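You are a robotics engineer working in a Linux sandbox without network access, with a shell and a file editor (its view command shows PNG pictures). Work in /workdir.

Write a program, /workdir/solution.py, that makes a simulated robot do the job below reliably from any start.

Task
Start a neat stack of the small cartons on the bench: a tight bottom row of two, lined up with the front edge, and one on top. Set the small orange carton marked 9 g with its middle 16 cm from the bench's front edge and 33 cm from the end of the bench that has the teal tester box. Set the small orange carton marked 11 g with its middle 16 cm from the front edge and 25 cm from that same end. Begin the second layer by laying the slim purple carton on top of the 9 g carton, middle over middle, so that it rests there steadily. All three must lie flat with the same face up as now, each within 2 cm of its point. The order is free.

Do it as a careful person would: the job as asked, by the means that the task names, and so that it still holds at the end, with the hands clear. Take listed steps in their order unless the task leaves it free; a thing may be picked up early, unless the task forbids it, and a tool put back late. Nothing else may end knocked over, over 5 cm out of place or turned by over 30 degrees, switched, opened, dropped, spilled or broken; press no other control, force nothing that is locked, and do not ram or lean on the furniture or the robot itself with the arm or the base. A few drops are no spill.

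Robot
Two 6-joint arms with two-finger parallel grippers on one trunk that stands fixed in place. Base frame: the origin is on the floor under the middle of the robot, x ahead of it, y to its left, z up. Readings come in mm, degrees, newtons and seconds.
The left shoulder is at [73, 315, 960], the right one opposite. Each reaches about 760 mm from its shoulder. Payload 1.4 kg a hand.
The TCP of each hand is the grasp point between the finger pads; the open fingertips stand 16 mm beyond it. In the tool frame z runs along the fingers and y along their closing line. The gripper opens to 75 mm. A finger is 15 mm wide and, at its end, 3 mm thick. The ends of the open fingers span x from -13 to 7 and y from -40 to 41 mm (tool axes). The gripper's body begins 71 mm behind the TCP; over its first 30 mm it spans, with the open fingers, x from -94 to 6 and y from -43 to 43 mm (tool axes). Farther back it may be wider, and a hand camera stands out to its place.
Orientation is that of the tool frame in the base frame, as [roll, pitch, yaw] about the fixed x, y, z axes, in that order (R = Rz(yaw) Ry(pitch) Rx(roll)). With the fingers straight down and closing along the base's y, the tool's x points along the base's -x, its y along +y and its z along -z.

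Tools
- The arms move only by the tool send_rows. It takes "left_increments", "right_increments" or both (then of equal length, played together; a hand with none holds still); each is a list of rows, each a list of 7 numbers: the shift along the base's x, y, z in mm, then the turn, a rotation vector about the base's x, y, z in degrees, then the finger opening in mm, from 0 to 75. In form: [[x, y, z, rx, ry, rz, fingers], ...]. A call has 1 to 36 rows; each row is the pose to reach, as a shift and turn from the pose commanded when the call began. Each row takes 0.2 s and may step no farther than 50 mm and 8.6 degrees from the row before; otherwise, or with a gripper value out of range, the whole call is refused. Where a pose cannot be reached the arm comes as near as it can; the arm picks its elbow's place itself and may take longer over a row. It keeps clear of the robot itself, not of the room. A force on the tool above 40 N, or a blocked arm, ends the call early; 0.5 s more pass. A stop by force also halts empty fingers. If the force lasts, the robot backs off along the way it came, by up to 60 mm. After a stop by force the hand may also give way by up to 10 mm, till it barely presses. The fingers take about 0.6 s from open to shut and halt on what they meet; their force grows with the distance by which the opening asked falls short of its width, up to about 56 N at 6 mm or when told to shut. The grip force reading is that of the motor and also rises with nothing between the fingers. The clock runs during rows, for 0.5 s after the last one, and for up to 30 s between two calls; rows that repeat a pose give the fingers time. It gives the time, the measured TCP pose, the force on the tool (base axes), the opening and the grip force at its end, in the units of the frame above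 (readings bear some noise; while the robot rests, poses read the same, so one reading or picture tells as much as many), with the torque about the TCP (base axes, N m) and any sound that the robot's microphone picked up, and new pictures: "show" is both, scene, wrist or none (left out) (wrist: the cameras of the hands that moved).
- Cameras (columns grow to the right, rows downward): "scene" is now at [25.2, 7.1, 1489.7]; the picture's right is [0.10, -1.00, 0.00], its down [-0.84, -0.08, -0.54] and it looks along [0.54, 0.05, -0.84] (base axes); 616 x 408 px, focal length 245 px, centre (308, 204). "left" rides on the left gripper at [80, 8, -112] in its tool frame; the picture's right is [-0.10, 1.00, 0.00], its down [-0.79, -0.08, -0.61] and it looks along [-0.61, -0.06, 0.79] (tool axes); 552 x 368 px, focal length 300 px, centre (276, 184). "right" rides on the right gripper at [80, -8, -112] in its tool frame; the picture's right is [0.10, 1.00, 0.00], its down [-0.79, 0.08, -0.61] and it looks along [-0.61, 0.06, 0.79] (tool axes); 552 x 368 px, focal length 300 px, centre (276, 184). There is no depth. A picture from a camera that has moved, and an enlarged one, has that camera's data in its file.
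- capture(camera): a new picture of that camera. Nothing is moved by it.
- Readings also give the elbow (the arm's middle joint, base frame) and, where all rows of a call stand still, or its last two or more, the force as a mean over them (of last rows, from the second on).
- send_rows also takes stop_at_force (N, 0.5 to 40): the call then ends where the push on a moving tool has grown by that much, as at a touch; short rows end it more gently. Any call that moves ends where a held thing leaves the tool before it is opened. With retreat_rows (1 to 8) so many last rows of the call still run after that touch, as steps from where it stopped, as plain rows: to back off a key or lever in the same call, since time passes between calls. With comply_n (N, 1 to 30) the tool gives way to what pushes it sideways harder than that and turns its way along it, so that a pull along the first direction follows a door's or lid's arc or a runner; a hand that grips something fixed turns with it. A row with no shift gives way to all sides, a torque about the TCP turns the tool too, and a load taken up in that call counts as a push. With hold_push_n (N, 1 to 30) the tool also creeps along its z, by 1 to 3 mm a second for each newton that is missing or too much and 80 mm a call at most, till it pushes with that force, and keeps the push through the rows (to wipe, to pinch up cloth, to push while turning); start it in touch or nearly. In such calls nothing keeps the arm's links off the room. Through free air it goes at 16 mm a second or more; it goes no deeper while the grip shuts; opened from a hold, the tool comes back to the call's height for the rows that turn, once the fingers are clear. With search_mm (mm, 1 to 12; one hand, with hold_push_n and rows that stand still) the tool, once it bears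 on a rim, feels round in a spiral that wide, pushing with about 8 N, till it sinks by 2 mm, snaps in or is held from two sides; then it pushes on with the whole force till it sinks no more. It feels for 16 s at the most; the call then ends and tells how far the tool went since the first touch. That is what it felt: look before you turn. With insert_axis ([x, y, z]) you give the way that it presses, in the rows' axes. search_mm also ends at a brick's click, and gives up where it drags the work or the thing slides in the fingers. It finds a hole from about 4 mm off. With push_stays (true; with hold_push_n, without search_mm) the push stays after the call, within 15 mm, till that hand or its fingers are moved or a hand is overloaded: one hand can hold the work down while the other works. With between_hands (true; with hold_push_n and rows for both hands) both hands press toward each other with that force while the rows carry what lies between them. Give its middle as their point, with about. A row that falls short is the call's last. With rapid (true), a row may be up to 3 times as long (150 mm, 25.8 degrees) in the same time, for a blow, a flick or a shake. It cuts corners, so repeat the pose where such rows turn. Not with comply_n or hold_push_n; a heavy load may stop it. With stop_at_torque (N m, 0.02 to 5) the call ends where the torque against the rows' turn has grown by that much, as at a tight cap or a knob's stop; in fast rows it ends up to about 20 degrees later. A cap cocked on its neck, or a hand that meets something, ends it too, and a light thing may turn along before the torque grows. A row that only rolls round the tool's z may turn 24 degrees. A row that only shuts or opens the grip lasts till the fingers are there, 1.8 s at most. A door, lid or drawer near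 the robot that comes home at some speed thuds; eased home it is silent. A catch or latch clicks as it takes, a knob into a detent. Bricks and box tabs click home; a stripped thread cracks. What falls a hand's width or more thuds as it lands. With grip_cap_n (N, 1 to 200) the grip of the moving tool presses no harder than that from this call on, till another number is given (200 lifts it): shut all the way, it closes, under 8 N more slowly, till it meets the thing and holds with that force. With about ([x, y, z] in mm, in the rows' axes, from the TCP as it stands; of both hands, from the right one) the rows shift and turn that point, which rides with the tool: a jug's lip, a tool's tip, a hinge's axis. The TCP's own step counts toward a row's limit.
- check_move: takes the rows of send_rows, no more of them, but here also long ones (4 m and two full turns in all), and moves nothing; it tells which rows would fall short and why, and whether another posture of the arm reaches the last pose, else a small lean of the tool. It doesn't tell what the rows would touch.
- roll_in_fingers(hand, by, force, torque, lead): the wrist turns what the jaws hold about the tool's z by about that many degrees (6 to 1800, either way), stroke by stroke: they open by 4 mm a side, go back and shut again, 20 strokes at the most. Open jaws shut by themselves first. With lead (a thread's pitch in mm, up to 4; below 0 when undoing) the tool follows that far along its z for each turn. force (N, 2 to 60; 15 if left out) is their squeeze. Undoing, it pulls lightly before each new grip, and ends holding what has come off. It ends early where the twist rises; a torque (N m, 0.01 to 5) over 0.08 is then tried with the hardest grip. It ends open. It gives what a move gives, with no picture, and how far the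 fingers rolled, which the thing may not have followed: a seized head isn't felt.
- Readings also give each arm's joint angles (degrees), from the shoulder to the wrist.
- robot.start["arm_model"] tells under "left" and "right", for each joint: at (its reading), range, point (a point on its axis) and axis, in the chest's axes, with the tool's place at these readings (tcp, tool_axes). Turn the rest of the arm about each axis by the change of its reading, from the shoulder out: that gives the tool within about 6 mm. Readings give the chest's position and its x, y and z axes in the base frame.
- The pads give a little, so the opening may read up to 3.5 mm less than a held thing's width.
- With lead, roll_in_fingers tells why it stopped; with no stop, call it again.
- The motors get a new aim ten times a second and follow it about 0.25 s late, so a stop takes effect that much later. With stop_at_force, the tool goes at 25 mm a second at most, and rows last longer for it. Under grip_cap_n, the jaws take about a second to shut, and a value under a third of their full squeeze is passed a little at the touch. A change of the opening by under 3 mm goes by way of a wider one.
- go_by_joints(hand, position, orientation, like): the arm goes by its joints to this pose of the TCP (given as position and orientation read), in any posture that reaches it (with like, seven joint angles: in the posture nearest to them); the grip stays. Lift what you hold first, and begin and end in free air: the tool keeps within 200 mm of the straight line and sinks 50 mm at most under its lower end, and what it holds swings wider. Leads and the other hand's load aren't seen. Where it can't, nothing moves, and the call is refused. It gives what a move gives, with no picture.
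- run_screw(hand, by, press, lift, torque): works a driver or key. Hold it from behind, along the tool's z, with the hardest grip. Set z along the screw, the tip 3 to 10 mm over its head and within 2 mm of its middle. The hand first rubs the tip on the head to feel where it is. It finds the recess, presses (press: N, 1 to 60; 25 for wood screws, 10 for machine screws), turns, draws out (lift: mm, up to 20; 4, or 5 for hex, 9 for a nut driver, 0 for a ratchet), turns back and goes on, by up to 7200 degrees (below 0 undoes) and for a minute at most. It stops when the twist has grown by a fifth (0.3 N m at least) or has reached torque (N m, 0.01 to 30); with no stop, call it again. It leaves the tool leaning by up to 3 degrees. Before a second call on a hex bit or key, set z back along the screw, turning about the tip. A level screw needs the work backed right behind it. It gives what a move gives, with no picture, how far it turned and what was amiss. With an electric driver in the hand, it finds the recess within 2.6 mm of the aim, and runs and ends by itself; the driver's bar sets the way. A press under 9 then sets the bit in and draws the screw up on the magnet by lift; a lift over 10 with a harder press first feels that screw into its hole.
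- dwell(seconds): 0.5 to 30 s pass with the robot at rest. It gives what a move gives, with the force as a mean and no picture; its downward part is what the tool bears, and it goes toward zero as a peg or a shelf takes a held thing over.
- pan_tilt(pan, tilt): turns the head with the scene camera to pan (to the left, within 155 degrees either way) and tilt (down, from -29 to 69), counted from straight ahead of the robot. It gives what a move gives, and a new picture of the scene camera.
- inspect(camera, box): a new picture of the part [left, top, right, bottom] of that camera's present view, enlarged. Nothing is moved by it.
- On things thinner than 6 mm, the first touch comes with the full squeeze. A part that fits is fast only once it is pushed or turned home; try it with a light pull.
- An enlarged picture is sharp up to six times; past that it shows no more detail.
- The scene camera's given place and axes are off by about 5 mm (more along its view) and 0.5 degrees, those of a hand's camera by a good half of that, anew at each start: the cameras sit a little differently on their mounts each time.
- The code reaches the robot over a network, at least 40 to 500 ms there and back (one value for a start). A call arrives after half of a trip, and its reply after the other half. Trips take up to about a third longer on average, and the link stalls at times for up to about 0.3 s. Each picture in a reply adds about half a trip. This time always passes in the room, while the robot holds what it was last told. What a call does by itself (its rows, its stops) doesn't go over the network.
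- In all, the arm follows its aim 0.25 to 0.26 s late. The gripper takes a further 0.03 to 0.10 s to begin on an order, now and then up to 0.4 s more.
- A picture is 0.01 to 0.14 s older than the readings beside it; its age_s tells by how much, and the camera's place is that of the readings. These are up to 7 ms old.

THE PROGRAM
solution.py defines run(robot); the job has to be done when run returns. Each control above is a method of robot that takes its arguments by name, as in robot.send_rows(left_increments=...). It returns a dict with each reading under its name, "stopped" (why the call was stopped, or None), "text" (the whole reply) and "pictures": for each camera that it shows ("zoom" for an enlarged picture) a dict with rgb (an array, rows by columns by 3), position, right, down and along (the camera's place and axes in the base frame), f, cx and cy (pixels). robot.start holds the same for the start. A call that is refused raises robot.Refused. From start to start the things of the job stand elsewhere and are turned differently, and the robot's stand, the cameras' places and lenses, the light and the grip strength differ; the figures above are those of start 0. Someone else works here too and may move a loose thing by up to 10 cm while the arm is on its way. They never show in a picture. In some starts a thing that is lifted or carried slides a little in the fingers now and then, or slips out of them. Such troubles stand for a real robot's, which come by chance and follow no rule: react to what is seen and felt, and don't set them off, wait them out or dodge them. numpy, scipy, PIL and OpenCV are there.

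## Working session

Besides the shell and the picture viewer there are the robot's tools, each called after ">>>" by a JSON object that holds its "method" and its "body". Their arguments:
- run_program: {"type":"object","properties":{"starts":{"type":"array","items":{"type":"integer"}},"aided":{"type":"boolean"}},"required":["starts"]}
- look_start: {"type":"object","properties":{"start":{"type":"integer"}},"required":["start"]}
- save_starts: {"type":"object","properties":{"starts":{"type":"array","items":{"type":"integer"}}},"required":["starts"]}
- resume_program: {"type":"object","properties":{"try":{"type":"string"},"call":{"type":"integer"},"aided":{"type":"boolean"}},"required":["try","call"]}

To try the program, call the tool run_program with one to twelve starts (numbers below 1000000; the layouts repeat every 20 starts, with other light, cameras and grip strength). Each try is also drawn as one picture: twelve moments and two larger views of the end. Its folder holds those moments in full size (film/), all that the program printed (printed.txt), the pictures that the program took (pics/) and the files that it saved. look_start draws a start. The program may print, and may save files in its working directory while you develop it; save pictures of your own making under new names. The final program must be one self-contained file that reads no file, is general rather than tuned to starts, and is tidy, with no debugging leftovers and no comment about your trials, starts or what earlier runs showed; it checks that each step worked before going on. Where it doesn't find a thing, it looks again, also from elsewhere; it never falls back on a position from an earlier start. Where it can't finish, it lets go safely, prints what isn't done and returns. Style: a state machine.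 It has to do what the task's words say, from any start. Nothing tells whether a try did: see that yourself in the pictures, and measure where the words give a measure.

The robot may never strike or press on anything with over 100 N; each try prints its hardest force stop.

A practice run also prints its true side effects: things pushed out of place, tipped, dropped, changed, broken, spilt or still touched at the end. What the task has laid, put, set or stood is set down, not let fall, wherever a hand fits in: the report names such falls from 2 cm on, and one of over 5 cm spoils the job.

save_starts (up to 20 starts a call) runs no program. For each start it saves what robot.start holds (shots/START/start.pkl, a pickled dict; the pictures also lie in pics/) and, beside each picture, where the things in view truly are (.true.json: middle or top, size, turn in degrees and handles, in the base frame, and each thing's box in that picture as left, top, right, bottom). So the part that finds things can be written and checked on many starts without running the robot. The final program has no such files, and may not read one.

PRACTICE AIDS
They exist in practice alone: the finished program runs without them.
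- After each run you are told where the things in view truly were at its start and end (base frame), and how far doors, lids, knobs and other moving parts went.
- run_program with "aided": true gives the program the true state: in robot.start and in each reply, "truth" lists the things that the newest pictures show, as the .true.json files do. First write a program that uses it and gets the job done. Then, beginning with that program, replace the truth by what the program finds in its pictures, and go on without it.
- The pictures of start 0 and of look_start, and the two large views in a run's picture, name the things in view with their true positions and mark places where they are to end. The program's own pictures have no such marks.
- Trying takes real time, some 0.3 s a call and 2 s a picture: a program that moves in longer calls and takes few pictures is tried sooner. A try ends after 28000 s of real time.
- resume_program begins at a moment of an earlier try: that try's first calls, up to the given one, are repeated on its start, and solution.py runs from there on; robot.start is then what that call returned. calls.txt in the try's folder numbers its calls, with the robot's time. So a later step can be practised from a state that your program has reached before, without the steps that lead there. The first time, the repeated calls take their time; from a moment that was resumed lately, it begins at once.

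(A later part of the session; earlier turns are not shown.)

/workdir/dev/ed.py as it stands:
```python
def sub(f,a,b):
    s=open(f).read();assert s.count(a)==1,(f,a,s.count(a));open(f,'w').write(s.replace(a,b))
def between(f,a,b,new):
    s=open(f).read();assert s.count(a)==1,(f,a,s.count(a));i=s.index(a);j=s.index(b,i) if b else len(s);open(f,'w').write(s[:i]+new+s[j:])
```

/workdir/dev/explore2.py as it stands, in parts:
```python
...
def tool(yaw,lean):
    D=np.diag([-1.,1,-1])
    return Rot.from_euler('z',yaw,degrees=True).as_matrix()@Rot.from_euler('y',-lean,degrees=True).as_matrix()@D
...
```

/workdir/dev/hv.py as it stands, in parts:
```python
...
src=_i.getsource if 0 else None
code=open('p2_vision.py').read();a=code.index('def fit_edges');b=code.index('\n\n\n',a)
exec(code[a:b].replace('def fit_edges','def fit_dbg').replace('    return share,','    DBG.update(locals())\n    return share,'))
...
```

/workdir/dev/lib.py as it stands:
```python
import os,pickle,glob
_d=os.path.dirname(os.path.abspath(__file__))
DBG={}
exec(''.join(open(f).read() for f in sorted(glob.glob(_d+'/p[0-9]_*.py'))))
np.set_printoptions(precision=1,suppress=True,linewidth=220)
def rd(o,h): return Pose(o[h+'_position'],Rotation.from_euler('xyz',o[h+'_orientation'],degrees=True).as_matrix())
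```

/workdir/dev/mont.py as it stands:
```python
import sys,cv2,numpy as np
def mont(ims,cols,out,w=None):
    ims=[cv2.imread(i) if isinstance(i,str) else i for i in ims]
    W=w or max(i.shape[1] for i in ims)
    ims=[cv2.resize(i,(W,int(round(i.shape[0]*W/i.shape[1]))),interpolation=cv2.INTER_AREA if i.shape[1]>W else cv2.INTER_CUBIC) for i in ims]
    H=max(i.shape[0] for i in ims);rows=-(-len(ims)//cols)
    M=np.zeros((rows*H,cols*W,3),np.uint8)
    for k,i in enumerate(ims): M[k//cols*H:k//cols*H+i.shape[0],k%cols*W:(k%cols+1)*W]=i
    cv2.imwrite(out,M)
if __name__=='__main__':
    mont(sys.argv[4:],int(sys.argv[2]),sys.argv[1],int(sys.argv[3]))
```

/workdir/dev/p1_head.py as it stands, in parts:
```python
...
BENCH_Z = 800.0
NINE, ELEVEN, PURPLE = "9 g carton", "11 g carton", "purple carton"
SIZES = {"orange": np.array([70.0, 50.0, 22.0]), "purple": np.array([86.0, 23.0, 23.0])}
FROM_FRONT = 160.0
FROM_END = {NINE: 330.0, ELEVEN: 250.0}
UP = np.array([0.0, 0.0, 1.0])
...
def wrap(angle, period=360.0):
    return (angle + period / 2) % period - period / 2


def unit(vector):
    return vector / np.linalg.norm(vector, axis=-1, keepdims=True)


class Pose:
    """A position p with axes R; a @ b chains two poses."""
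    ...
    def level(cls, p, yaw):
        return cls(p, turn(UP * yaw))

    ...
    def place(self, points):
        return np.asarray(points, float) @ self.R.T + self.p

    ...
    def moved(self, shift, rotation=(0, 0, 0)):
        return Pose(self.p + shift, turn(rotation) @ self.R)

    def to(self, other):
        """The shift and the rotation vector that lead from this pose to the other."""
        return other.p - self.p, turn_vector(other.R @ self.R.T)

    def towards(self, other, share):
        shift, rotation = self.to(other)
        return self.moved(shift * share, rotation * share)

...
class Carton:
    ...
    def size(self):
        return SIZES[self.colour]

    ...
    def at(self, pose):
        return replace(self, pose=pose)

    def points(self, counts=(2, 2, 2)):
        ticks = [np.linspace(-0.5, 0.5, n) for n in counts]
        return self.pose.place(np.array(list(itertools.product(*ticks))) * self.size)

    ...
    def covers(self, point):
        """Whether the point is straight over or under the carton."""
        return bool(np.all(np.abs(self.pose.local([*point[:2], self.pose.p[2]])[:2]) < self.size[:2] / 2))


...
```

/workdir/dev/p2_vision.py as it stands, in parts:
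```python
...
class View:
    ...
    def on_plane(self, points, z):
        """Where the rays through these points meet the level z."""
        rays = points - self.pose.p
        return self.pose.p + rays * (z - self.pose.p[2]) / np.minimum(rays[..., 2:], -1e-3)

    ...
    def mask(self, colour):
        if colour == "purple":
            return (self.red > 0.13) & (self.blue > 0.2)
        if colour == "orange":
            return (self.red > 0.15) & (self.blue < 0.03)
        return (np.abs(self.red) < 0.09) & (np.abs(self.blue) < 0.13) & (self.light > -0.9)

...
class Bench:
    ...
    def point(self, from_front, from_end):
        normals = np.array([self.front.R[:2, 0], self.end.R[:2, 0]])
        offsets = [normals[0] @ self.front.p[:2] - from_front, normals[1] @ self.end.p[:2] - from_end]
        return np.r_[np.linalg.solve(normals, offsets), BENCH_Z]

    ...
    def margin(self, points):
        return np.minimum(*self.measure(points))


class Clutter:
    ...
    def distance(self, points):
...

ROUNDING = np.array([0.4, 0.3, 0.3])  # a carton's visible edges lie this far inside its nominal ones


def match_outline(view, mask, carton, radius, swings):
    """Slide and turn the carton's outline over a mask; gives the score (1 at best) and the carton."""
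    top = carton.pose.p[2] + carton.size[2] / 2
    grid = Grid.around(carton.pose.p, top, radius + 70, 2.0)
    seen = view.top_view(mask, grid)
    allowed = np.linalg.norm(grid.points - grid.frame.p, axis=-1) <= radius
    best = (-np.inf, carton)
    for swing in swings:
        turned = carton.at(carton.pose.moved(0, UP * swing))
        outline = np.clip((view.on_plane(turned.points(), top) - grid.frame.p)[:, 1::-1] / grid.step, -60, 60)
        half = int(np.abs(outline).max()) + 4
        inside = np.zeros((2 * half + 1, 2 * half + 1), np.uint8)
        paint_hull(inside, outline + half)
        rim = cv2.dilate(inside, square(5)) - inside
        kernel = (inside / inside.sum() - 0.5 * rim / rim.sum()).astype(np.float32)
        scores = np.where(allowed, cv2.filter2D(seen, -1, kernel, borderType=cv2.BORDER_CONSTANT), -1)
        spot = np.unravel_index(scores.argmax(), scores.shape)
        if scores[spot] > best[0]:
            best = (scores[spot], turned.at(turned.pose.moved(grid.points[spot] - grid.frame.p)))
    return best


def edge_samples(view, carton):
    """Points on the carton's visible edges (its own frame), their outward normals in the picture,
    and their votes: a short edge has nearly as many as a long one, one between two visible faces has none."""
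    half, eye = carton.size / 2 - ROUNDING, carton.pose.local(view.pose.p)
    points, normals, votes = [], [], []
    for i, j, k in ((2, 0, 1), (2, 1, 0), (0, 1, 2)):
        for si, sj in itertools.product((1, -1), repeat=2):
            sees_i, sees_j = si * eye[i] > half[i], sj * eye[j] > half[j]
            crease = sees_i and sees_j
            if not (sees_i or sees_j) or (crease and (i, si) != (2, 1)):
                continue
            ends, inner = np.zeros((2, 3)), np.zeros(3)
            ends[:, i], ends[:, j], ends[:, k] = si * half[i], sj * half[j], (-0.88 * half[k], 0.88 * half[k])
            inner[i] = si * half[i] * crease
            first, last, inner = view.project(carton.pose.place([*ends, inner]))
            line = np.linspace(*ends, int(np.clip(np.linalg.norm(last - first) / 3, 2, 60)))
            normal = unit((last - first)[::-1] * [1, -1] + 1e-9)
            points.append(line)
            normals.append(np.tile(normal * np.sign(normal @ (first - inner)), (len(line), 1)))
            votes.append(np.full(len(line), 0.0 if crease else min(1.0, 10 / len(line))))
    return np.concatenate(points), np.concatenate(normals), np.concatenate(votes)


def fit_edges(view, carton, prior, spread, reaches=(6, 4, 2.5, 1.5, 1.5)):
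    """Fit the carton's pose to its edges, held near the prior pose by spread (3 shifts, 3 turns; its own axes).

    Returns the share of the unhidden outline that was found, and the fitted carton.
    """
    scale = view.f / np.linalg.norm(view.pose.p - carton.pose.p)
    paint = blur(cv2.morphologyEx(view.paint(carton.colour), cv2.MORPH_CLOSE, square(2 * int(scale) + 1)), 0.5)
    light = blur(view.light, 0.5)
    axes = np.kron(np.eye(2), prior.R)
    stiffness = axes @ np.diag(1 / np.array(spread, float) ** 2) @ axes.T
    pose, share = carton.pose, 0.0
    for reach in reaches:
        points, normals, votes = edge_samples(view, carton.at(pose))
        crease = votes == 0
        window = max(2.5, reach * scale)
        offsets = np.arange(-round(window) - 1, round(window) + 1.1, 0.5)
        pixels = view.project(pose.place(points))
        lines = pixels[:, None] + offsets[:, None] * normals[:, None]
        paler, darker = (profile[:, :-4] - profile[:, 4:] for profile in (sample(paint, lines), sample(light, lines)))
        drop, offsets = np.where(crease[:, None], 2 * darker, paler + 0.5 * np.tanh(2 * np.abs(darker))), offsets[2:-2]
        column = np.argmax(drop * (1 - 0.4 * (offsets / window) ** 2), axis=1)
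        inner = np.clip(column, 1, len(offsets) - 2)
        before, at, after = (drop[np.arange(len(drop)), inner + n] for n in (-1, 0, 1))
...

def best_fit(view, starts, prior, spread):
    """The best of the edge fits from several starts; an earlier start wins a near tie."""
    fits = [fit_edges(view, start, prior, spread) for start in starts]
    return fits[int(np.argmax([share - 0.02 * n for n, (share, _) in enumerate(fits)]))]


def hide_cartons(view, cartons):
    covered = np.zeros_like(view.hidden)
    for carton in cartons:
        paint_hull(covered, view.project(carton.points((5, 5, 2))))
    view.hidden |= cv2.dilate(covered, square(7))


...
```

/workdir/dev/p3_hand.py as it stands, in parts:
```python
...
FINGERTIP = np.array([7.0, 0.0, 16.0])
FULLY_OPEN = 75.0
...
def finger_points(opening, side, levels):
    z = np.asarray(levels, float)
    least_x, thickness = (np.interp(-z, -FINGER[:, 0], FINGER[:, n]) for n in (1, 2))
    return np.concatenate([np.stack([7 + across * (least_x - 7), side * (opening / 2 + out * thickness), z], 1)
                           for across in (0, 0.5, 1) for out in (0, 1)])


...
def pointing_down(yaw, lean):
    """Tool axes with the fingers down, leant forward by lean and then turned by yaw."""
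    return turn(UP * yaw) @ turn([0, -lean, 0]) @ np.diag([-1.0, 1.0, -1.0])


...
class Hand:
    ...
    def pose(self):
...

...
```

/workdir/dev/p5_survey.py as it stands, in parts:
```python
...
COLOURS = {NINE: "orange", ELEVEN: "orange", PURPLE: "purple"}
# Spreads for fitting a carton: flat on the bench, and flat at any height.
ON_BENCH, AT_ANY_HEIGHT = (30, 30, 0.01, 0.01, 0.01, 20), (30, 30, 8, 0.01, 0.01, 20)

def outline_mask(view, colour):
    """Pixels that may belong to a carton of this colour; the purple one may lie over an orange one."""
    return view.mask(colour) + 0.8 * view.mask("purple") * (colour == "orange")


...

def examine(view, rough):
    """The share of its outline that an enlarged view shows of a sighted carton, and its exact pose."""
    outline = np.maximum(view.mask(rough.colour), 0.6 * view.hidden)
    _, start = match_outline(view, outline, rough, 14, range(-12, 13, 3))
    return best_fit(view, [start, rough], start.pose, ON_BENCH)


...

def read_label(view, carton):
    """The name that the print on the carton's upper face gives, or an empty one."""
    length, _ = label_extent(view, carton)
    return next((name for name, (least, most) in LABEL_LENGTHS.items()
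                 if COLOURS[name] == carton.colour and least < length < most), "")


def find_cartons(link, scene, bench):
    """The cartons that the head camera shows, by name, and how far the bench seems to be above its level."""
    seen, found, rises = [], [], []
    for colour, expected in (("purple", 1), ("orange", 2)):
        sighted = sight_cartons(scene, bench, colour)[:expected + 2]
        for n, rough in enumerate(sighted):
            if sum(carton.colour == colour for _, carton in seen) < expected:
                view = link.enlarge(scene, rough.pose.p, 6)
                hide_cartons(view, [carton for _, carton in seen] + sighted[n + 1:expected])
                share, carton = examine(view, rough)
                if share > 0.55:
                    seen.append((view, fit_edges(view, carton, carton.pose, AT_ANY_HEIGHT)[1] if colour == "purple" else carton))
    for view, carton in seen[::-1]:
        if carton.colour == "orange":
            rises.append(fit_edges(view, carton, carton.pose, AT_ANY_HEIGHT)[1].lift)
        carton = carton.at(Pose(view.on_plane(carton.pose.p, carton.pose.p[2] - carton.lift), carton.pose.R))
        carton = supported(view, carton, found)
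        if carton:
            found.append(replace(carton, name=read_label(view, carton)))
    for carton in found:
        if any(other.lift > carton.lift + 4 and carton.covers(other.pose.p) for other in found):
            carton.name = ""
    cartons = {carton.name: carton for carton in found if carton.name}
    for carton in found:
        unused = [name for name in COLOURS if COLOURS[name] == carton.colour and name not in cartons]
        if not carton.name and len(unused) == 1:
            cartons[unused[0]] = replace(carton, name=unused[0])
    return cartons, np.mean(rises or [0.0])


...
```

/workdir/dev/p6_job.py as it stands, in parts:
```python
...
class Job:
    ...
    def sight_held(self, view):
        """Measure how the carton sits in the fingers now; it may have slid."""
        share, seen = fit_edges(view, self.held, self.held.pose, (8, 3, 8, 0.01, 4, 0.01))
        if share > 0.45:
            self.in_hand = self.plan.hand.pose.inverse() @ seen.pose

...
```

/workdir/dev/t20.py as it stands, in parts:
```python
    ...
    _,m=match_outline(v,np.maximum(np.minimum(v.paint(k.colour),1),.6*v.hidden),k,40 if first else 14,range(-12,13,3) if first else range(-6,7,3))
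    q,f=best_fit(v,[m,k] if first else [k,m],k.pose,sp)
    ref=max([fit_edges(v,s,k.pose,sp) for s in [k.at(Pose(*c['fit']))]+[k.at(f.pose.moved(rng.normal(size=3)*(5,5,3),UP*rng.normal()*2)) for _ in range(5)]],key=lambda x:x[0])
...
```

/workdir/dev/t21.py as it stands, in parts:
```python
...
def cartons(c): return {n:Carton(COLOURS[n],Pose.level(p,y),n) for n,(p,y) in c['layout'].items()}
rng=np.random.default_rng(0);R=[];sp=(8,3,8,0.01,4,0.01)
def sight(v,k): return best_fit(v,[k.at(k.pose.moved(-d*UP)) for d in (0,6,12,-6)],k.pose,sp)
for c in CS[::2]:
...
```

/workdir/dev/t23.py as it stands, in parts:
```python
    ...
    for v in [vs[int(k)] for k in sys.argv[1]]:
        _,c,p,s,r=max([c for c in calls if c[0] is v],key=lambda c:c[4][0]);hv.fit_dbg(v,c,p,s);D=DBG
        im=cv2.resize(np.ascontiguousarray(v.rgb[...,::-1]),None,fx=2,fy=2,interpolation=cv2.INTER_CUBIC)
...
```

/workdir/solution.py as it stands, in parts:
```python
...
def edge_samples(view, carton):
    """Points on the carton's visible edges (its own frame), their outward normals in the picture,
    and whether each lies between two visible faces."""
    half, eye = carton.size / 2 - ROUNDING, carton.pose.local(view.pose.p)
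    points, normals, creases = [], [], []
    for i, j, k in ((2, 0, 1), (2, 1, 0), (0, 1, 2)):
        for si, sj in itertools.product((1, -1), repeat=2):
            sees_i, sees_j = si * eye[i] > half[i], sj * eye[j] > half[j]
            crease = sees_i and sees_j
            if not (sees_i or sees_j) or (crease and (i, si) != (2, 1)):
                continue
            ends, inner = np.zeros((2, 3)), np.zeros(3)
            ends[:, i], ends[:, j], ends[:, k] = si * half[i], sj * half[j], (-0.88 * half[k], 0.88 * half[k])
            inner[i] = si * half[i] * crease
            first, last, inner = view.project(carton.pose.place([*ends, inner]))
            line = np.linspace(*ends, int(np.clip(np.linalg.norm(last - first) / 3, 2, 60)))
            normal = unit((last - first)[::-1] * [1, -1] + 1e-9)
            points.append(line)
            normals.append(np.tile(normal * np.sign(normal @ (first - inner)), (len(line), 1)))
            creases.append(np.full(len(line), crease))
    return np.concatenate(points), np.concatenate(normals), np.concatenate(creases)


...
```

View /tmp/m.png

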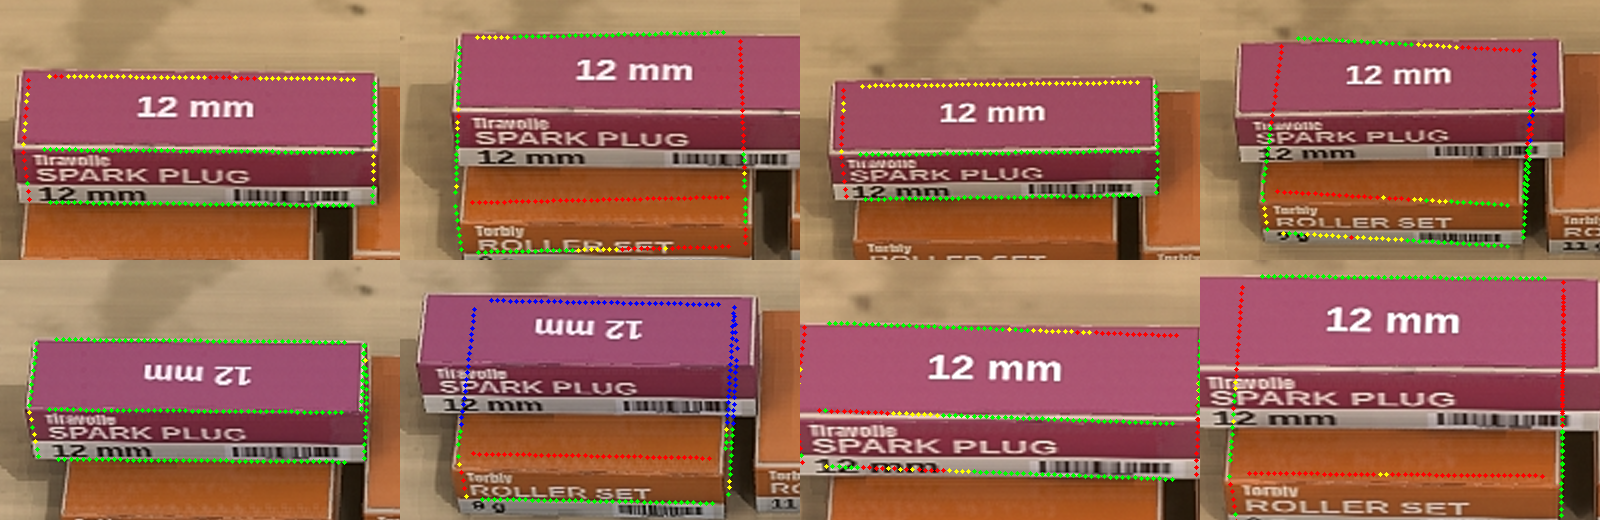

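```bash
cd /workdir/dev; cat > /tmp/e.py <<'E'
from ed import *
f='p2_vision.py'
sub(f,"""    and their votes: a short edge has nearly as many as a long one, one between two visible faces has none.\"\"\"""","""    whether each lies between two visible faces, and its vote: a short edge has nearly as many as a long one.\"\"\"""")
sub(f,"points, normals, votes = [], [], []","points, normals, creases, votes = [], [], [], []")
sub(f,"            votes.append(np.full(len(line), 0.0 if crease else min(1.0, 10 / len(line))))\n","            creases.append(np.full(len(line), crease))\n            votes.append(np.full(len(line), min(1.0, 10 / len(line))))\n")
sub(f,"    return np.concatenate(points), np.concatenate(normals), np.concatenate(votes)","    return map(np.concatenate, (points, normals, creases, votes))")
sub(f,"        points, normals, votes = edge_samples(view, carton.at(pose))\n        crease = votes == 0\n","        points, normals, crease, votes = edge_samples(view, carton.at(pose))\n")
between(f,"def best_fit(","def hide_cartons(",'''def best_fit(view, starts, spread, prior=None):
    """The best of the edge fits from several starts; an earlier start wins a near tie."""
    fits = [fit_edges(view, start, prior or start.pose, spread) for start in starts]
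    return fits[int(np.argmax([share - 0.02 * n for n, (share, _) in enumerate(fits)]))]


''')
f='p5_survey.py'
between(f,"# Spreads for fitting","\n\ndef outline_mask",'''# Spreads for fitting a carton that lies flat: at a known height, and at any height.
FLAT, FLAT_AT_ANY_HEIGHT = (30, 30, 0.01, 0.01, 0.01, 20), (30, 30, 8, 0.01, 0.01, 20)
LIFTS = (0.0, SIZES["orange"][2])  # on the bench, and on another carton
''')
between(f,"def examine(","def read_label(",'''def lifted_in_view(view, carton, lift):
    """The carton at another height, such that the view shows it in the same place."""
    return carton.at(Pose(view.on_plane(carton.pose.p, carton.pose.p[2] - carton.lift + lift), carton.pose.R))


def examine(view, rough):
    """The share of its outline that an enlarged view shows of a sighted carton, and its exact pose."""
    outline = np.maximum(view.mask(rough.colour), 0.6 * view.hidden)
    _, start = match_outline(view, outline, rough, 14, range(-12, 13, 3))
    nearer = unit((view.pose.p - start.pose.p) * [1, 1, 0])
    starts = [lifted_in_view(view, start.at(start.pose.moved(step * nearer)), lift) for lift in LIFTS for step in (1, 5)]
    return best_fit(view, starts, FLAT)


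def supported(view, carton, known):
    """The carton on the bench or, if that place is taken, on another one; None if neither can be."""
    for lift in LIFTS:
        resting = lifted_in_view(view, carton, lift)
        free = all(other.distance(resting.points((12, 8, 3))).min() > -4 for other in known)
        if free and (lift == 0 or any(other.covers(resting.pose.p) for other in known)):
            return resting
    return None


''')
between(f,"                if share > 0.55:\n                    seen","    for carton in found:\n        if any(other.lift",'''                if share > 0.5:
                    seen.append((view, carton))
    for view, carton in sorted(seen, key=lambda sighting: sighting[1].colour):
        carton = supported(view, carton, found)
        if carton:
            found.append(replace(carton, name=read_label(view, carton)))
            if carton.colour == "orange":
                rises.append(fit_edges(view, carton, carton.pose, FLAT_AT_ANY_HEIGHT)[1].lift - carton.lift)
''')
E
PYTHONPATH=. python3 /tmp/e.py; sed -i 's/best_fit(v,\[m,k\] if first else \[k,m\],k.pose,sp)/best_fit(v,[m,k] if first else [k,m],sp,k.pose)/' t20.py; sed -i 's/for d in (0,6,12,-6)\],k.pose,sp)/for d in (0,6,12,-6)],sp,k.pose)/' t21.py
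python3 t23.py 02 006_start1:117 006_start10:87 007_start16:303 007_start19:86 | sed 's/np.float64//g' | cut -c1-700
```

```text
006_start1:117 1 [('p', (0.52), [522.0, 27.0, 812.0], -91), ('p', (0.52), [522.0, 27.0, 812.0], -91), ('p', (0.96), [507.0, 26.0, 834.0], -91), ('p', (0.96), [507.0, 26.0, 834.0], -91), ('o', (0.83), [506.0, -44.0, 811.0], 90), ('o', (0.83), [506.0, -44.0, 811.0], 90), ('o', (0.69), [490.0, -42.0, 833.0], 89), ('o', (0.69), [490.0, -42.0, 833.0], 89), ('o', (0.43), [510.0, 33.0, 811.0], -91), ('o', (0.7), [505.0, 33.0, 811.0], -91), ('o', (0.49), [495.0, 33.0, 833.0], -91), ('o', (0.62), [491.0, 33.0, 833.0], -91), ('o', (0.83), [502.0, -44.0, 817.0], 90), ('o', (0.7), [506.0, 33.0, 809.0], -91)]
006_start10:87 1 [('p', (0.58), [475.0, 27.0, 812.0], -89), ('p', (0.58), [475.0, 27.0, 812.0], -89), ('p', (0.98), [462.0, 28.0, 834.0], -89), ('p', (0.98), [461.0, 28.0, 834.0], -89), ('o', (0.79), [460.0, -45.0, 811.0], -89), ('o', (0.81), [460.0, -45.0, 811.0], -89), ('o', (0.76), [446.0, -42.0, 833.0], -89), ('o', (0.76), [446.0, -42.0, 833.0], -89), ('o', (0.44), [466.0, 32.0, 811.0], -90), ('o', (0.69), [462.0, 31.0, 811.0], -90), ('o', (0.76), [449.0, 29.0, 833.0], -90), ('o', (0.76), [449.0, 29.0, 833.0], -90), ('o', (0.79), [453.0, -43.0, 821.0], -89), ('o', (0.69), [464.0, 32.0, 808.0], -90)]
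007_start16:303 165 [('p', (0.78), [524.0, 76.0, 812.0], 89), ('p', (0.78), [524.0, 76.0, 812.0], 89), ('p', (0.97), [508.0, 75.0, 833.0], 89), ('p', (0.97), [508.0, 75.0, 833.0], 89), ('o', (0.87), [506.0, -1.0, 811.0], -90), ('o', (0.87), [506.0, -1.0, 811.0], -90), ('o', (0.78), [491.0, -0.0, 833.0], -90), ('o', (0.78), [491.0, -0.0, 833.0], -90), ('o', (0.42), [510.0, 75.0, 811.0], 89), ('o', (0.42), [510.0, 75.0, 811.0], 89), ('o', (0.44), [495.0, 73.0, 833.0], 89), ('o', (0.42), [493.0, 74.0, 833.0], 95), ('o', (0.0), [723.0, 692.0, 811.0], -30), ('o', (0.0), [720.0, 689.0, 811.0], -30), ('o', (0.0), [700.0, 670.0, 833.0], -30), ('o', (0.0), [698.0, 667.0, 833.0], -30), ('o', (0.0), [7
007_start19:86 1 [('p', (0.5), [465.0, 33.0, 812.0], 90), ('p', (0.55), [465.0, 33.0, 812.0], 90), ('p', (1.0), [451.0, 31.0, 834.0], 90), ('p', (1.0), [451.0, 31.0, 834.0], 90), ('o', (0.84), [452.0, -45.0, 811.0], 90), ('o', (0.84), [452.0, -45.0, 811.0], 90), ('o', (0.73), [439.0, -42.0, 833.0], 90), ('o', (0.73), [439.0, -42.0, 833.0], 90), ('o', (0.43), [454.0, 33.0, 811.0], 95), ('o', (0.67), [452.0, 31.0, 811.0], 89), ('o', (0.68), [439.0, 31.0, 833.0], 89), ('o', (0.69), [439.0, 31.0, 833.0], 89), ('o', (0.84), [447.0, -44.0, 819.0], 90), ('o', (0.67), [452.0, 31.0, 811.0], 89)]
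```

View /tmp/m.png

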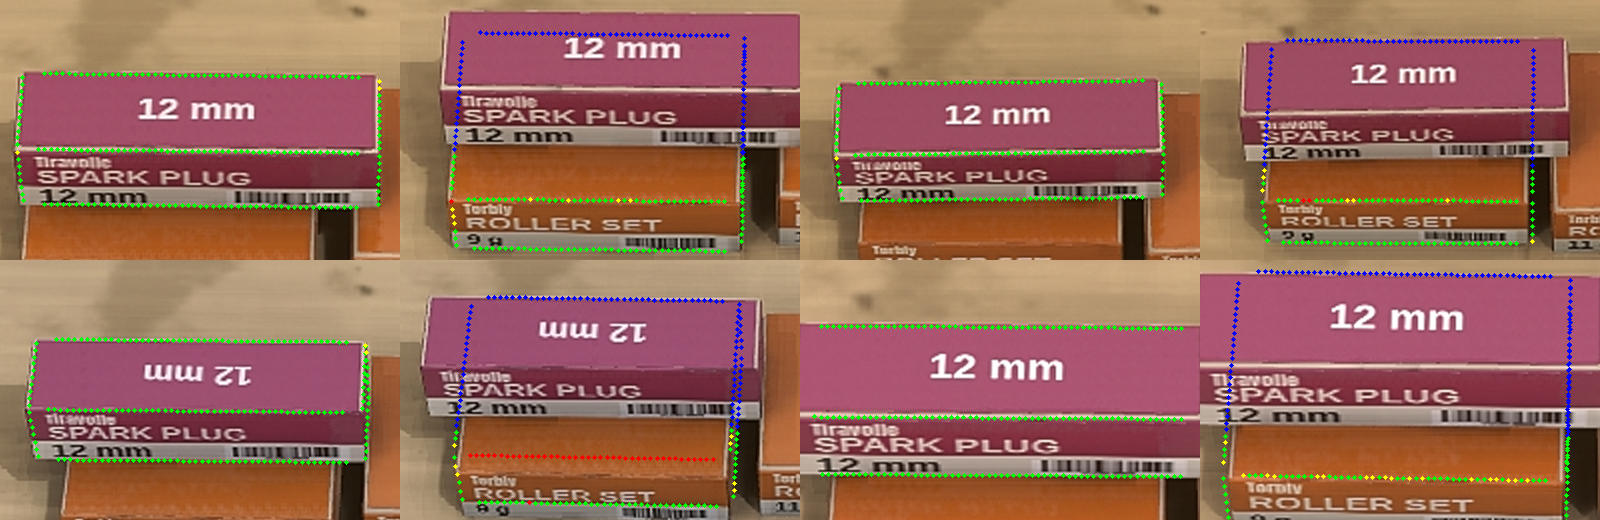

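```bash
cd /workdir/dev; cat > /tmp/e.py <<'E'
from ed import *
f='p2_vision.py'
sub(f,"def fit_edges(view, carton, prior, spread, reaches=(6, 4, 2.5, 1.5, 1.5)):","def fit_edges(view, carton, prior, spread, reaches=WIDE_REACH):")
sub(f,"def best_fit(view, starts, spread, prior=None):","def best_fit(view, starts, spread, prior=None, reaches=WIDE_REACH):")
sub(f,"prior or start.pose, spread) for start","prior or start.pose, spread, reaches) for start")
sub(f,"nominal ones\n","nominal ones\nWIDE_REACH, SHORT_REACH = (6, 4, 2.5, 1.5, 1.5), (2.5, 2, 1.5, 1.5)  # how far edges are sought, round by round\n")
f='p5_survey.py'
sub(f,"for step in (1, 5)]\n    return best_fit(view, starts, FLAT)","for step in (1, 4, 7)]\n    return best_fit(view, starts, FLAT, reaches=SHORT_REACH)")
sub(f,"FLAT_AT_ANY_HEIGHT)[1]","FLAT_AT_ANY_HEIGHT, SHORT_REACH)[1]")
sub(f,"if share > 0.5:","if share > 0.45:")
E
PYTHONPATH=. python3 /tmp/e.py
sed -i 's/^R=\[\]$/R=[];import lib;ex=lib.examine;Q=[]\ndef spy(v,r):\n    o=ex(v,r);Q.append((r.colour,round(o[0],2),v.hidden.mean()>0));return o\nlib.examine=spy/' t22.py; cat >> t22.py <<'E'
for col in('orange','purple'):print(col,np.sort([q[1] for q in Q if q[0]==col])[:30].round(2).tolist())
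E
time python3 t22.py '00[67]_start*'
```

```text
alone 20 mean [ 1.   1.6  0.  -0.1] sd [0.6 1.  0.  0.3] max [2.  3.4 0.  0.6]
row 63 mean [ 0.9  2.2  0.  -0. ] sd [0.4 1.6 0.  0.3] max [2.1 4.6 0.  0.7]
covered 19 mean [ 0.8  2.6  0.  -0. ] sd [0.4 2.4 0.  0.3] max [1.3 8.9 0.  0.7]
top 19 mean [ 1.1  1.7  0.5 -0. ] sd [0.4 1.7 0.  0.4] max [2.  4.  0.5 0.8]
 odd ('006_start10', 87, '9 g carton', 'covered') [-0.1  5.1  0.   0.4]
 odd ('007_start17', 269, '9 g carton', 'covered') [-0.2  6.8  0.   0.5]
 odd ('007_start18', 94, '9 g carton', 'covered') [-0.7  6.2  0.   0. ]
orange [0.0, 0.0, 0.46, 0.47, 0.58, 0.59, 0.61, 0.62, 0.67, 0.68, 0.68, 0.7, 0.72, 0.72, 0.72, 0.72, 0.72, 0.73, 0.73, 0.74, 0.75, 0.75, 0.76, 0.76, 0.78, 0.78, 0.8, 0.8, 0.8, 0.81]
purple [0.78, 0.85, 0.87, 0.87, 0.87, 0.89, 0.9, 0.9, 0.91, 0.91, 0.91, 0.91, 0.91, 0.94, 0.94, 0.95, 0.96, 0.96, 0.96, 0.96, 0.96, 0.97, 0.97, 0.97, 0.97, 0.97, 0.97, 0.97, 0.97, 0.97]
real	2m38.304s
user	2m5.571s
sys	0m28.032s
```

```bash
cd /workdir/dev; cat > /tmp/e.py <<'E'
from ed import *
f='p5_survey.py'
sub(f,"    nearer = unit(","    _, start = best_fit(view, [start, rough], FLAT)\n    nearer = unit(")
sub(f,"for step in (1, 4, 7)]","for step in (0, 4.5)]")
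E
PYTHONPATH=. python3 /tmp/e.py; time python3 t22.py '00[567]_start*'
```

```text
alone 36 mean [ 0.9  1.6  0.  -0.1] sd [0.6 0.9 0.  0.3] max [2.  3.4 0.  0.9]
row 87 mean [ 0.9  2.1  0.  -0. ] sd [0.6 1.5 0.  0.3] max [2.1 4.6 0.  0.8]
covered 27 mean [ 1.   1.6  0.  -0. ] sd [0.6 1.3 0.  0.3] max [2.8 3.8 0.  0.7]
top 27 mean [1.1 1.6 0.5 0. ] sd [0.5 1.6 0.  0.3] max [2.  4.  0.5 0.8]
 odd ('007_start18', 94, '9 g carton', 'covered') [-0.7  5.5  0.   0. ]
orange [0.0, 0.0, 0.4, 0.47, 0.67, 0.67, 0.68, 0.68, 0.69, 0.7, 0.7, 0.71, 0.71, 0.72, 0.72, 0.72, 0.72, 0.72, 0.72, 0.73, 0.73, 0.74, 0.74, 0.75, 0.75, 0.75, 0.75, 0.76, 0.78, 0.78]
purple [0.68, 0.69, 0.69, 0.69, 0.76, 0.76, 0.82, 0.84, 0.84, 0.85, 0.87, 0.87, 0.89, 0.9, 0.91, 0.91, 0.91, 0.92, 0.92, 0.92, 0.93, 0.93, 0.93, 0.93, 0.94, 0.94, 0.94, 0.95, 0.95, 0.95]
real	4m4.220s
user	3m42.170s
sys	0m17.642s
```

```bash
cd /workdir/dev; sed -i 's/hv.fit_dbg(v,c,p,s)/hv.fit_dbg(v,c,p,s,SHORT_REACH)/' t23.py; python3 t23.py 2 007_start18:94 006_start10:87 007_start17:269 007_start16:303 | sed 's/np.float64//g' | cut -c1-900 | head -1
```

```text
007_start18:94 118 [('p', (0.63), [417.0, -12.0, 812.0], -87), ('p', (0.67), [416.0, -12.0, 812.0], -88), ('p', (0.63), [416.0, -12.0, 812.0], -89), ('p', (0.46), [409.0, -12.0, 812.0], -89), ('p', (0.98), [404.0, -12.0, 834.0], -89), ('p', (0.61), [396.0, -12.0, 833.0], -92), ('o', (0.0), [932.0, 8.0, 811.0], -12), ('o', (0.0), [946.0, 8.0, 811.0], 0), ('o', (0.0), [932.0, 8.0, 811.0], -12), ('o', (0.0), [927.0, 8.0, 811.0], -12), ('o', (0.0), [903.0, 8.0, 833.0], -12), ('o', (0.0), [898.0, 8.0, 833.0], -12), ('o', (0.83), [403.0, -87.0, 811.0], 90), ('o', (0.83), [403.0, -87.0, 811.0], 90), ('o', (0.83), [403.0, -87.0, 811.0], 90), ('o', (0.44), [397.0, -87.0, 811.0], 91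), ('o', (0.72), [391.0, -83.0, 833.0], 90), ('o', (0.28), [386.0, -83.0, 833.0], 90), ('o', (0.47), [407.0, -6.0, 811.0], 90), ('o', (0.41), [410.0, -16.0, 811.0], 82), ('o', (0.47), [407.0, -6.0, 811.0], 90), ('o', (0
```

View /tmp/m.png

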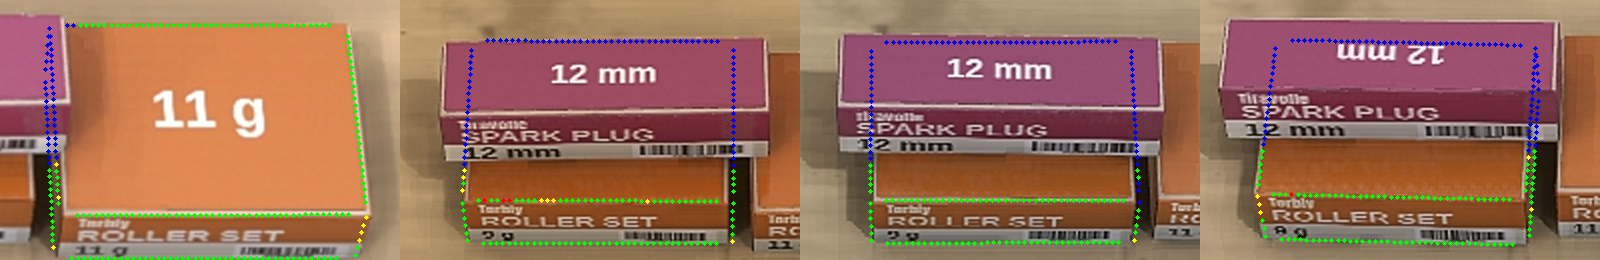

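```bash
cd /workdir/dev; cat > /tmp/e.py <<'E'
from ed import *
f='p5_survey.py'
sub(f,"sighted[n + 1:expected]","sighted[n + 1:]")
sub(f,"    _, start = best_fit(view, [start, rough], FLAT)\n","    _, start = best_fit(view, [start.shifted(step * start.pose.R[:, 0]) for step in (0, 6, -6)], FLAT)\n")
sub(f,"start.at(start.pose.moved(step * nearer))","start.shifted(step * nearer)")
f='p1_head.py'
sub(f,"    def points(self, counts","    def shifted(self, shift):\n        return self.at(self.pose.moved(shift))\n\n    def points(self, counts")
sub(f,"    def to(self, other):","    def at_height(self, z):\n        return Pose([*self.p[:2], z], self.R)\n\n    def to(self, other):")
sub('p2_vision.py',"turned.at(turned.pose.moved(grid.points[spot] - grid.frame.p))","turned.shifted(grid.points[spot] - grid.frame.p)")
E
PYTHONPATH=. python3 /tmp/e.py
cat > p4_plan.py <<'E'
# ---------------------------------------------------------------- planning

TIP_HEIGHT = 5.5  # fingertips above the bottom of the carton that they hold
CARRY_HEIGHTS = (24.0, 44.0, 70.0)  # a carried carton's bottom above the bench; the lowest that is clear is used
CARRY_GAP = 20.0  # kept from other things until the hand has seen where it truly is
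ENTRY_HEIGHT = 16.0  # the last stretch is this far above the goal at least

# grip is the tool's pose in the carton's frame; route holds the carton's poses from lifted to beside the goal.
Plan = namedtuple("Plan", "cost hand carton grip opening route goal")


def grip_pose(carton, flip, lean, shift):
    axes = pointing_down(flip, lean)
    return Pose([shift, 0, TIP_HEIGHT - carton.size[2] / 2] - axes @ FINGERTIP, axes)


def hover_pose(tool):
    return tool.moved(15 * UP - 45 * tool.R[:, 2])


def entry(stop, goal):
    """The carton's poses from its stop beside the goal to straight over it."""
    z = max(stop.p[2], goal.p[2] + ENTRY_HEIGHT)
    return [stop.at_height(z), goal.at_height(z)]


def penalty(spare, least, comfortable):
    """Zero with a comfortable amount to spare, 4 with the least, and endless below that."""
    return np.inf if spare < least else 4 * (max(0.0, comfortable - spare) / (comfortable - least)) ** 2


class Layout:
    """The bench with its cartons by name, and where each of them belongs."""

    def __init__(self, bench, cartons, clutter):
        self.bench, self.cartons, self.clutter = bench, cartons, clutter

    def after(self, name, pose):
        return Layout(self.bench, {**self.cartons, name: self.cartons[name].at(pose)}, self.clutter)

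    def others(self, name):
        return [carton for key, carton in self.cartons.items() if key != name]

    def goal(self, name):
        if name == PURPLE:
            base = self.cartons[NINE]
            foot = base.pose.p + UP * base.size[2] / 2
        else:
            foot = self.bench.point(FROM_FRONT, FROM_END[name])
        return Pose.level(foot + UP * self.cartons[name].size[2] / 2, self.bench.row_yaw)

    def in_place(self, name, within, swing):
        pose, goal = self.cartons[name].pose, self.goal(name)
        return (np.linalg.norm((pose.p - goal.p)[:2]) < within and abs(pose.p[2] - goal.p[2]) < 8
                and abs(wrap(pose.yaw - goal.yaw, 180)) < swing and pose.tilt < 5)

    def is_covered(self, name):
        carton = self.cartons[name]
        return any(other.lift > carton.lift + 4 and carton.distance(other.points((12, 8, 2))).min() < 4
                   for other in self.others(name))

    def free_spots(self, name):
        """Level poses on bare bench and off the row's place, the nearest first."""
        carton = self.cartons[name]
        row = [self.cartons[key].at(self.goal(key)) for key in (NINE, ELEVEN)]
        room = Room(self.bench, [self.clutter, *self.others(name), *row])
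        spots = [Pose.level(self.bench.point(from_front, from_end) + UP * carton.size[2] / 2, self.bench.row_yaw + 90)
                 for from_front in (80, 160, 240) for from_end in range(90, 640, 60)]
        spots = [spot for spot in spots if room.distance(carton.at(spot).points((5, 4, 2))).min() > 30]
        return sorted(spots, key=lambda spot: np.linalg.norm(spot.p - carton.pose.p))


class Room:
    """The things that a hand and its carton have to keep clear of."""

    def __init__(self, bench, things):
        self.bench, self.things = bench, things

    def distance(self, points):
        return np.min([thing.distance(points) for thing in self.things], axis=0)

    def hand_cost(self, hand, tool, opening):
        fingers = np.concatenate([finger_points(opening, side, (16, 9, 2, -5, -12, -20, -33, -46, -60))
                                  for side in (1, -1)])
        bulk = tool.place(hand.bulk)
        return (penalty(self.distance(tool.place(fingers)).min(), 1.5, 12)
                + penalty(min(self.distance(bulk).min(), bulk[:, 2].min() - BENCH_Z), 8, 28))

    def stops(self, carton, goal, z):
        """Where to stop and look before the goal: over it if that is clear, else close by on each free side."""
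        found = []
        for side in (*goal.R.T[:2], *-goal.R.T[:2]):
            for offset in (0, 18, 62, 100):
                stop = goal.at_height(z).moved(offset * side)
                points = carton.at(stop).points((7, 4, 2))
                last_stretch = np.linspace(*(carton.at(pose).points((7, 4, 2)) for pose in entry(stop, goal)), 8)
                if (self.is_passable(points, carton.at(carton.pose.at_height(z)).points((7, 4, 2)))
                        and self.distance(last_stretch).min() > 3):
                    if offset == 0:
                        return [stop]
                    found.append(stop)
                    break
        return found

    def is_passable(self, points, origins):
        """Whether carried points keep a gap that grows with their distance from where they were picked up."""
        gap = np.minimum(0.3 * np.linalg.norm(points - origins, axis=-1), CARRY_GAP)
        return bool(np.all(self.distance(points) >= gap))

    def route(self, carton, stop):
        """The shortest clear way to the stop, with one bend at most: its length and the carton's poses; or None."""
        lifted = carton.pose.at_height(stop.p[2])
        shares = np.linspace(0, 1, 15)
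        straight = [lifted.towards(stop, share) for share in shares]
        swept = np.array([carton.at(pose).points((7, 4, 2)) for pose in straight])
        bends = [np.array([x, y, 0.0]) for x, y in itertools.product(range(-120, 121, 30), repeat=2)]
        ways = [(np.linalg.norm(straight[7].p + bend - [lifted.p, stop.p], axis=1).sum(), bend) for bend in bends]
        for length, bend in sorted(ways, key=lambda way: way[0] + 0.1 * np.linalg.norm(way[1])):
            detour = np.outer(1 - np.abs(2 * shares - 1), bend)
            over_bench = not bend.any() or self.bench.margin(straight[7].p + bend) > 70
            if over_bench and self.is_passable(swept + detour[:, None], swept[0]):
                return length, [pose.moved(shift) for pose, shift in zip(straight, detour)]
        return None

    def routes(self, carton, goal):
        """Clear ways to carry a carton to its goal, with their costs: the low ones first."""
        for extra, height in enumerate(CARRY_HEIGHTS):
            z = BENCH_Z + height + carton.size[2] / 2
            for stop in self.stops(carton, goal, z) if z > carton.pose.p[2] + 12 else ():
                length, poses = self.route(carton, stop) or (0.0, None)
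                if poses:
                    yield 4 * extra + (length + 2 * np.linalg.norm((stop.p - goal.p)[:2])) / 200, poses


class Planner:
    """Chooses what to move next, with which hand and grip, and by which way."""

    def __init__(self, hands):
        self.hands = hands
        self.aborted = []  # plans that were given up; a different grip is preferred the next time

    def aborts_of(self, carton):
        return [plan for plan in self.aborted
                if plan.carton.name == carton.name and np.linalg.norm(plan.carton.pose.p - carton.pose.p) < 15]

    def grips(self, carton, room):
        """The ways to pick the carton up, the best first, as plans that lack route and goal."""
        length, width = carton.size[:2]
        shifts = np.array([0, -0.4, 0.4, -0.7, 0.7, -1, 1]) * (length / 2 - 16)
        openings = {min(width + gap, FULLY_OPEN) for gap in (26, 18, 12)}
        plans = []
        for lean, shift, flip, hand in itertools.product((0, 8, *range(15, 51, 5)), shifts, (0, 180), self.hands):
            grip = grip_pose(carton, flip, lean, shift)
            pick = carton.pose @ grip
            cost = penalty(min(hand.margin(pick), hand.margin(hover_pose(pick))), 6, 35)
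            if cost < np.inf:
                cost += ((lean - 20) / 18) ** 2 + (shift / 20) ** 2
                cost += 3 * sum(plan.hand is hand and np.linalg.norm(pick.to(plan.carton.pose @ plan.grip)[1]) < 8
                                for plan in self.aborts_of(carton))
                extra, opening = min((room.hand_cost(hand, pick, opening) + penalty((opening - width) / 2, 1.5, 12),
                                      -opening) for opening in openings)
                plans.append(Plan(cost + extra, hand, carton, grip, -opening, None, None))
        return sorted(plans, key=lambda plan: plan.cost)

    def plan(self, layout, name, goal=None):
        """The best way to bring a carton to the goal (either way round), or None."""
        carton, goal = layout.cartons[name], goal or layout.goal(name)
        taken = any(other.distance(carton.at(goal).points((12, 8, 3)) + 4 * UP).min() < 2 for other in layout.others(name))
        if taken or layout.is_covered(name):
            return None
        room = Room(layout.bench, [layout.clutter, *layout.others(name)])
        grips, width, best = self.grips(carton, room), carton.size[1], Plan(np.inf, *[None] * 6)
        for end in (goal, goal.moved(0, UP * 180)):
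            swing = abs(wrap(end.yaw - carton.pose.yaw))
            for route_cost, route in room.routes(carton, end) if swing < 150 else ():
                for plan in grips:
                    hand, cost = plan.hand, plan.cost + route_cost + swing / 180
                    if cost >= best.cost:
                        break
                    put, *carried = (pose @ plan.grip for pose in (end, *route[::2], *entry(route[-1], end)))
                    cost += penalty(min(map(hand.margin, (put, *carried))), 6, 35)
                    if cost < best.cost:
                        cost += room.hand_cost(hand, put, width + 12) + max(room.hand_cost(hand, tool, width) for tool in carried)
                    if cost < best.cost:
                        best = plan._replace(cost=cost, route=route, goal=end)
        return best if best.hand else None

    def plan_aside(self, layout, name, next_plan):
        """Set a carton down on a free spot such that next_plan finds a move from there on."""
        for spot in layout.free_spots(name)[:12]:
            first = self.plan(layout, name, spot)
            if first and next_plan(layout.after(name, spot)):
                return first
        return None

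    def next_move(self, layout, wanted):
        """The next move toward having the wanted cartons in place: the row first, then the top."""
        row = [name for name in wanted if name != PURPLE]

        def direct(then):
            plans = [self.plan(then, name) for name in row or wanted]
            return min(filter(None, plans), key=lambda plan: plan.cost, default=None)

        def on_top(then):
            for name in row:
                then = then.after(name, then.goal(name))
            return self.plan(then, PURPLE)

        plan = direct(layout)
        if plan and row and layout.cartons[PURPLE].lift < 4 and not on_top(layout):
            return self.plan_aside(layout, PURPLE, on_top) or plan
        for name in sorted(layout.cartons, key=lambda name: (name != PURPLE, name not in wanted)):
            plan = plan or self.plan_aside(layout, name, direct)
        return plan


E
cat t9.py
```

```text
from lib import *
import json,time,types
class Free:
    def distance(s,P): return np.full(P.shape[:-1],500.)
for i in range(20):
    s=pickle.load(open(f'../shots/{i}/start.pkl','rb'));th={}
    for c in ['scene','left','right']:
        for t in json.load(open(f'../shots/{i}/pics/000_{c}.true.json'))['things']:th.setdefault(t['name'],t)
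    link=Link(types.SimpleNamespace(start=s));hands=[Hand(link,h) for h in('left','right')]
    top=np.array(th['bench top']['top']);b=Bench(Pose.level(top-[400,0,0],180),Pose.level(top-[0,800,0],-90))
    C={n:Carton(col,Pose.level([*th[k]['centre'][:2],800+SIZES[col][2]/2],0),n) for n,col,k in((NINE,'orange','9 g roller box'),(ELEVEN,'orange','11 g roller box'),(PURPLE,'purple','12 mm spark plug box'))}
    L=Layout(b,C,Free());line=f'{i:2d}';t0=time.time()
    for k in range(6):
        w=[n for n in C if not L.in_place(n,5,4)]
        if not w:break
        p=L.next_move(hands,w)
        if p is None:line+=' NONE';break
        tool=p.carton.pose@p.grip;lean=np.degrees(np.arccos(-tool.R[2,2]))
        line+=f" | {p.carton.name[:2]} {p.hand.name[0]} c{p.cost:.1f} lean{lean:.0f} s{(p.grip.place(FINGERTIP))[0]:.0f} o{p.opening:.0f} h{p.lifted.p[2]-811:.0f} y{p.goal.yaw:.0f} m{p.hand.margin(tool):.0f},{p.hand.margin(p.goal@p.grip):.0f}"
        L=L.after(p.carton.name,p.goal)
    print(line,'%.1fs'%(time.time()-t0))
r=hands[1].reach;print(r.upper,r.fore,r.last,r.wrist,r.zeros,r.shoulder_out)
```

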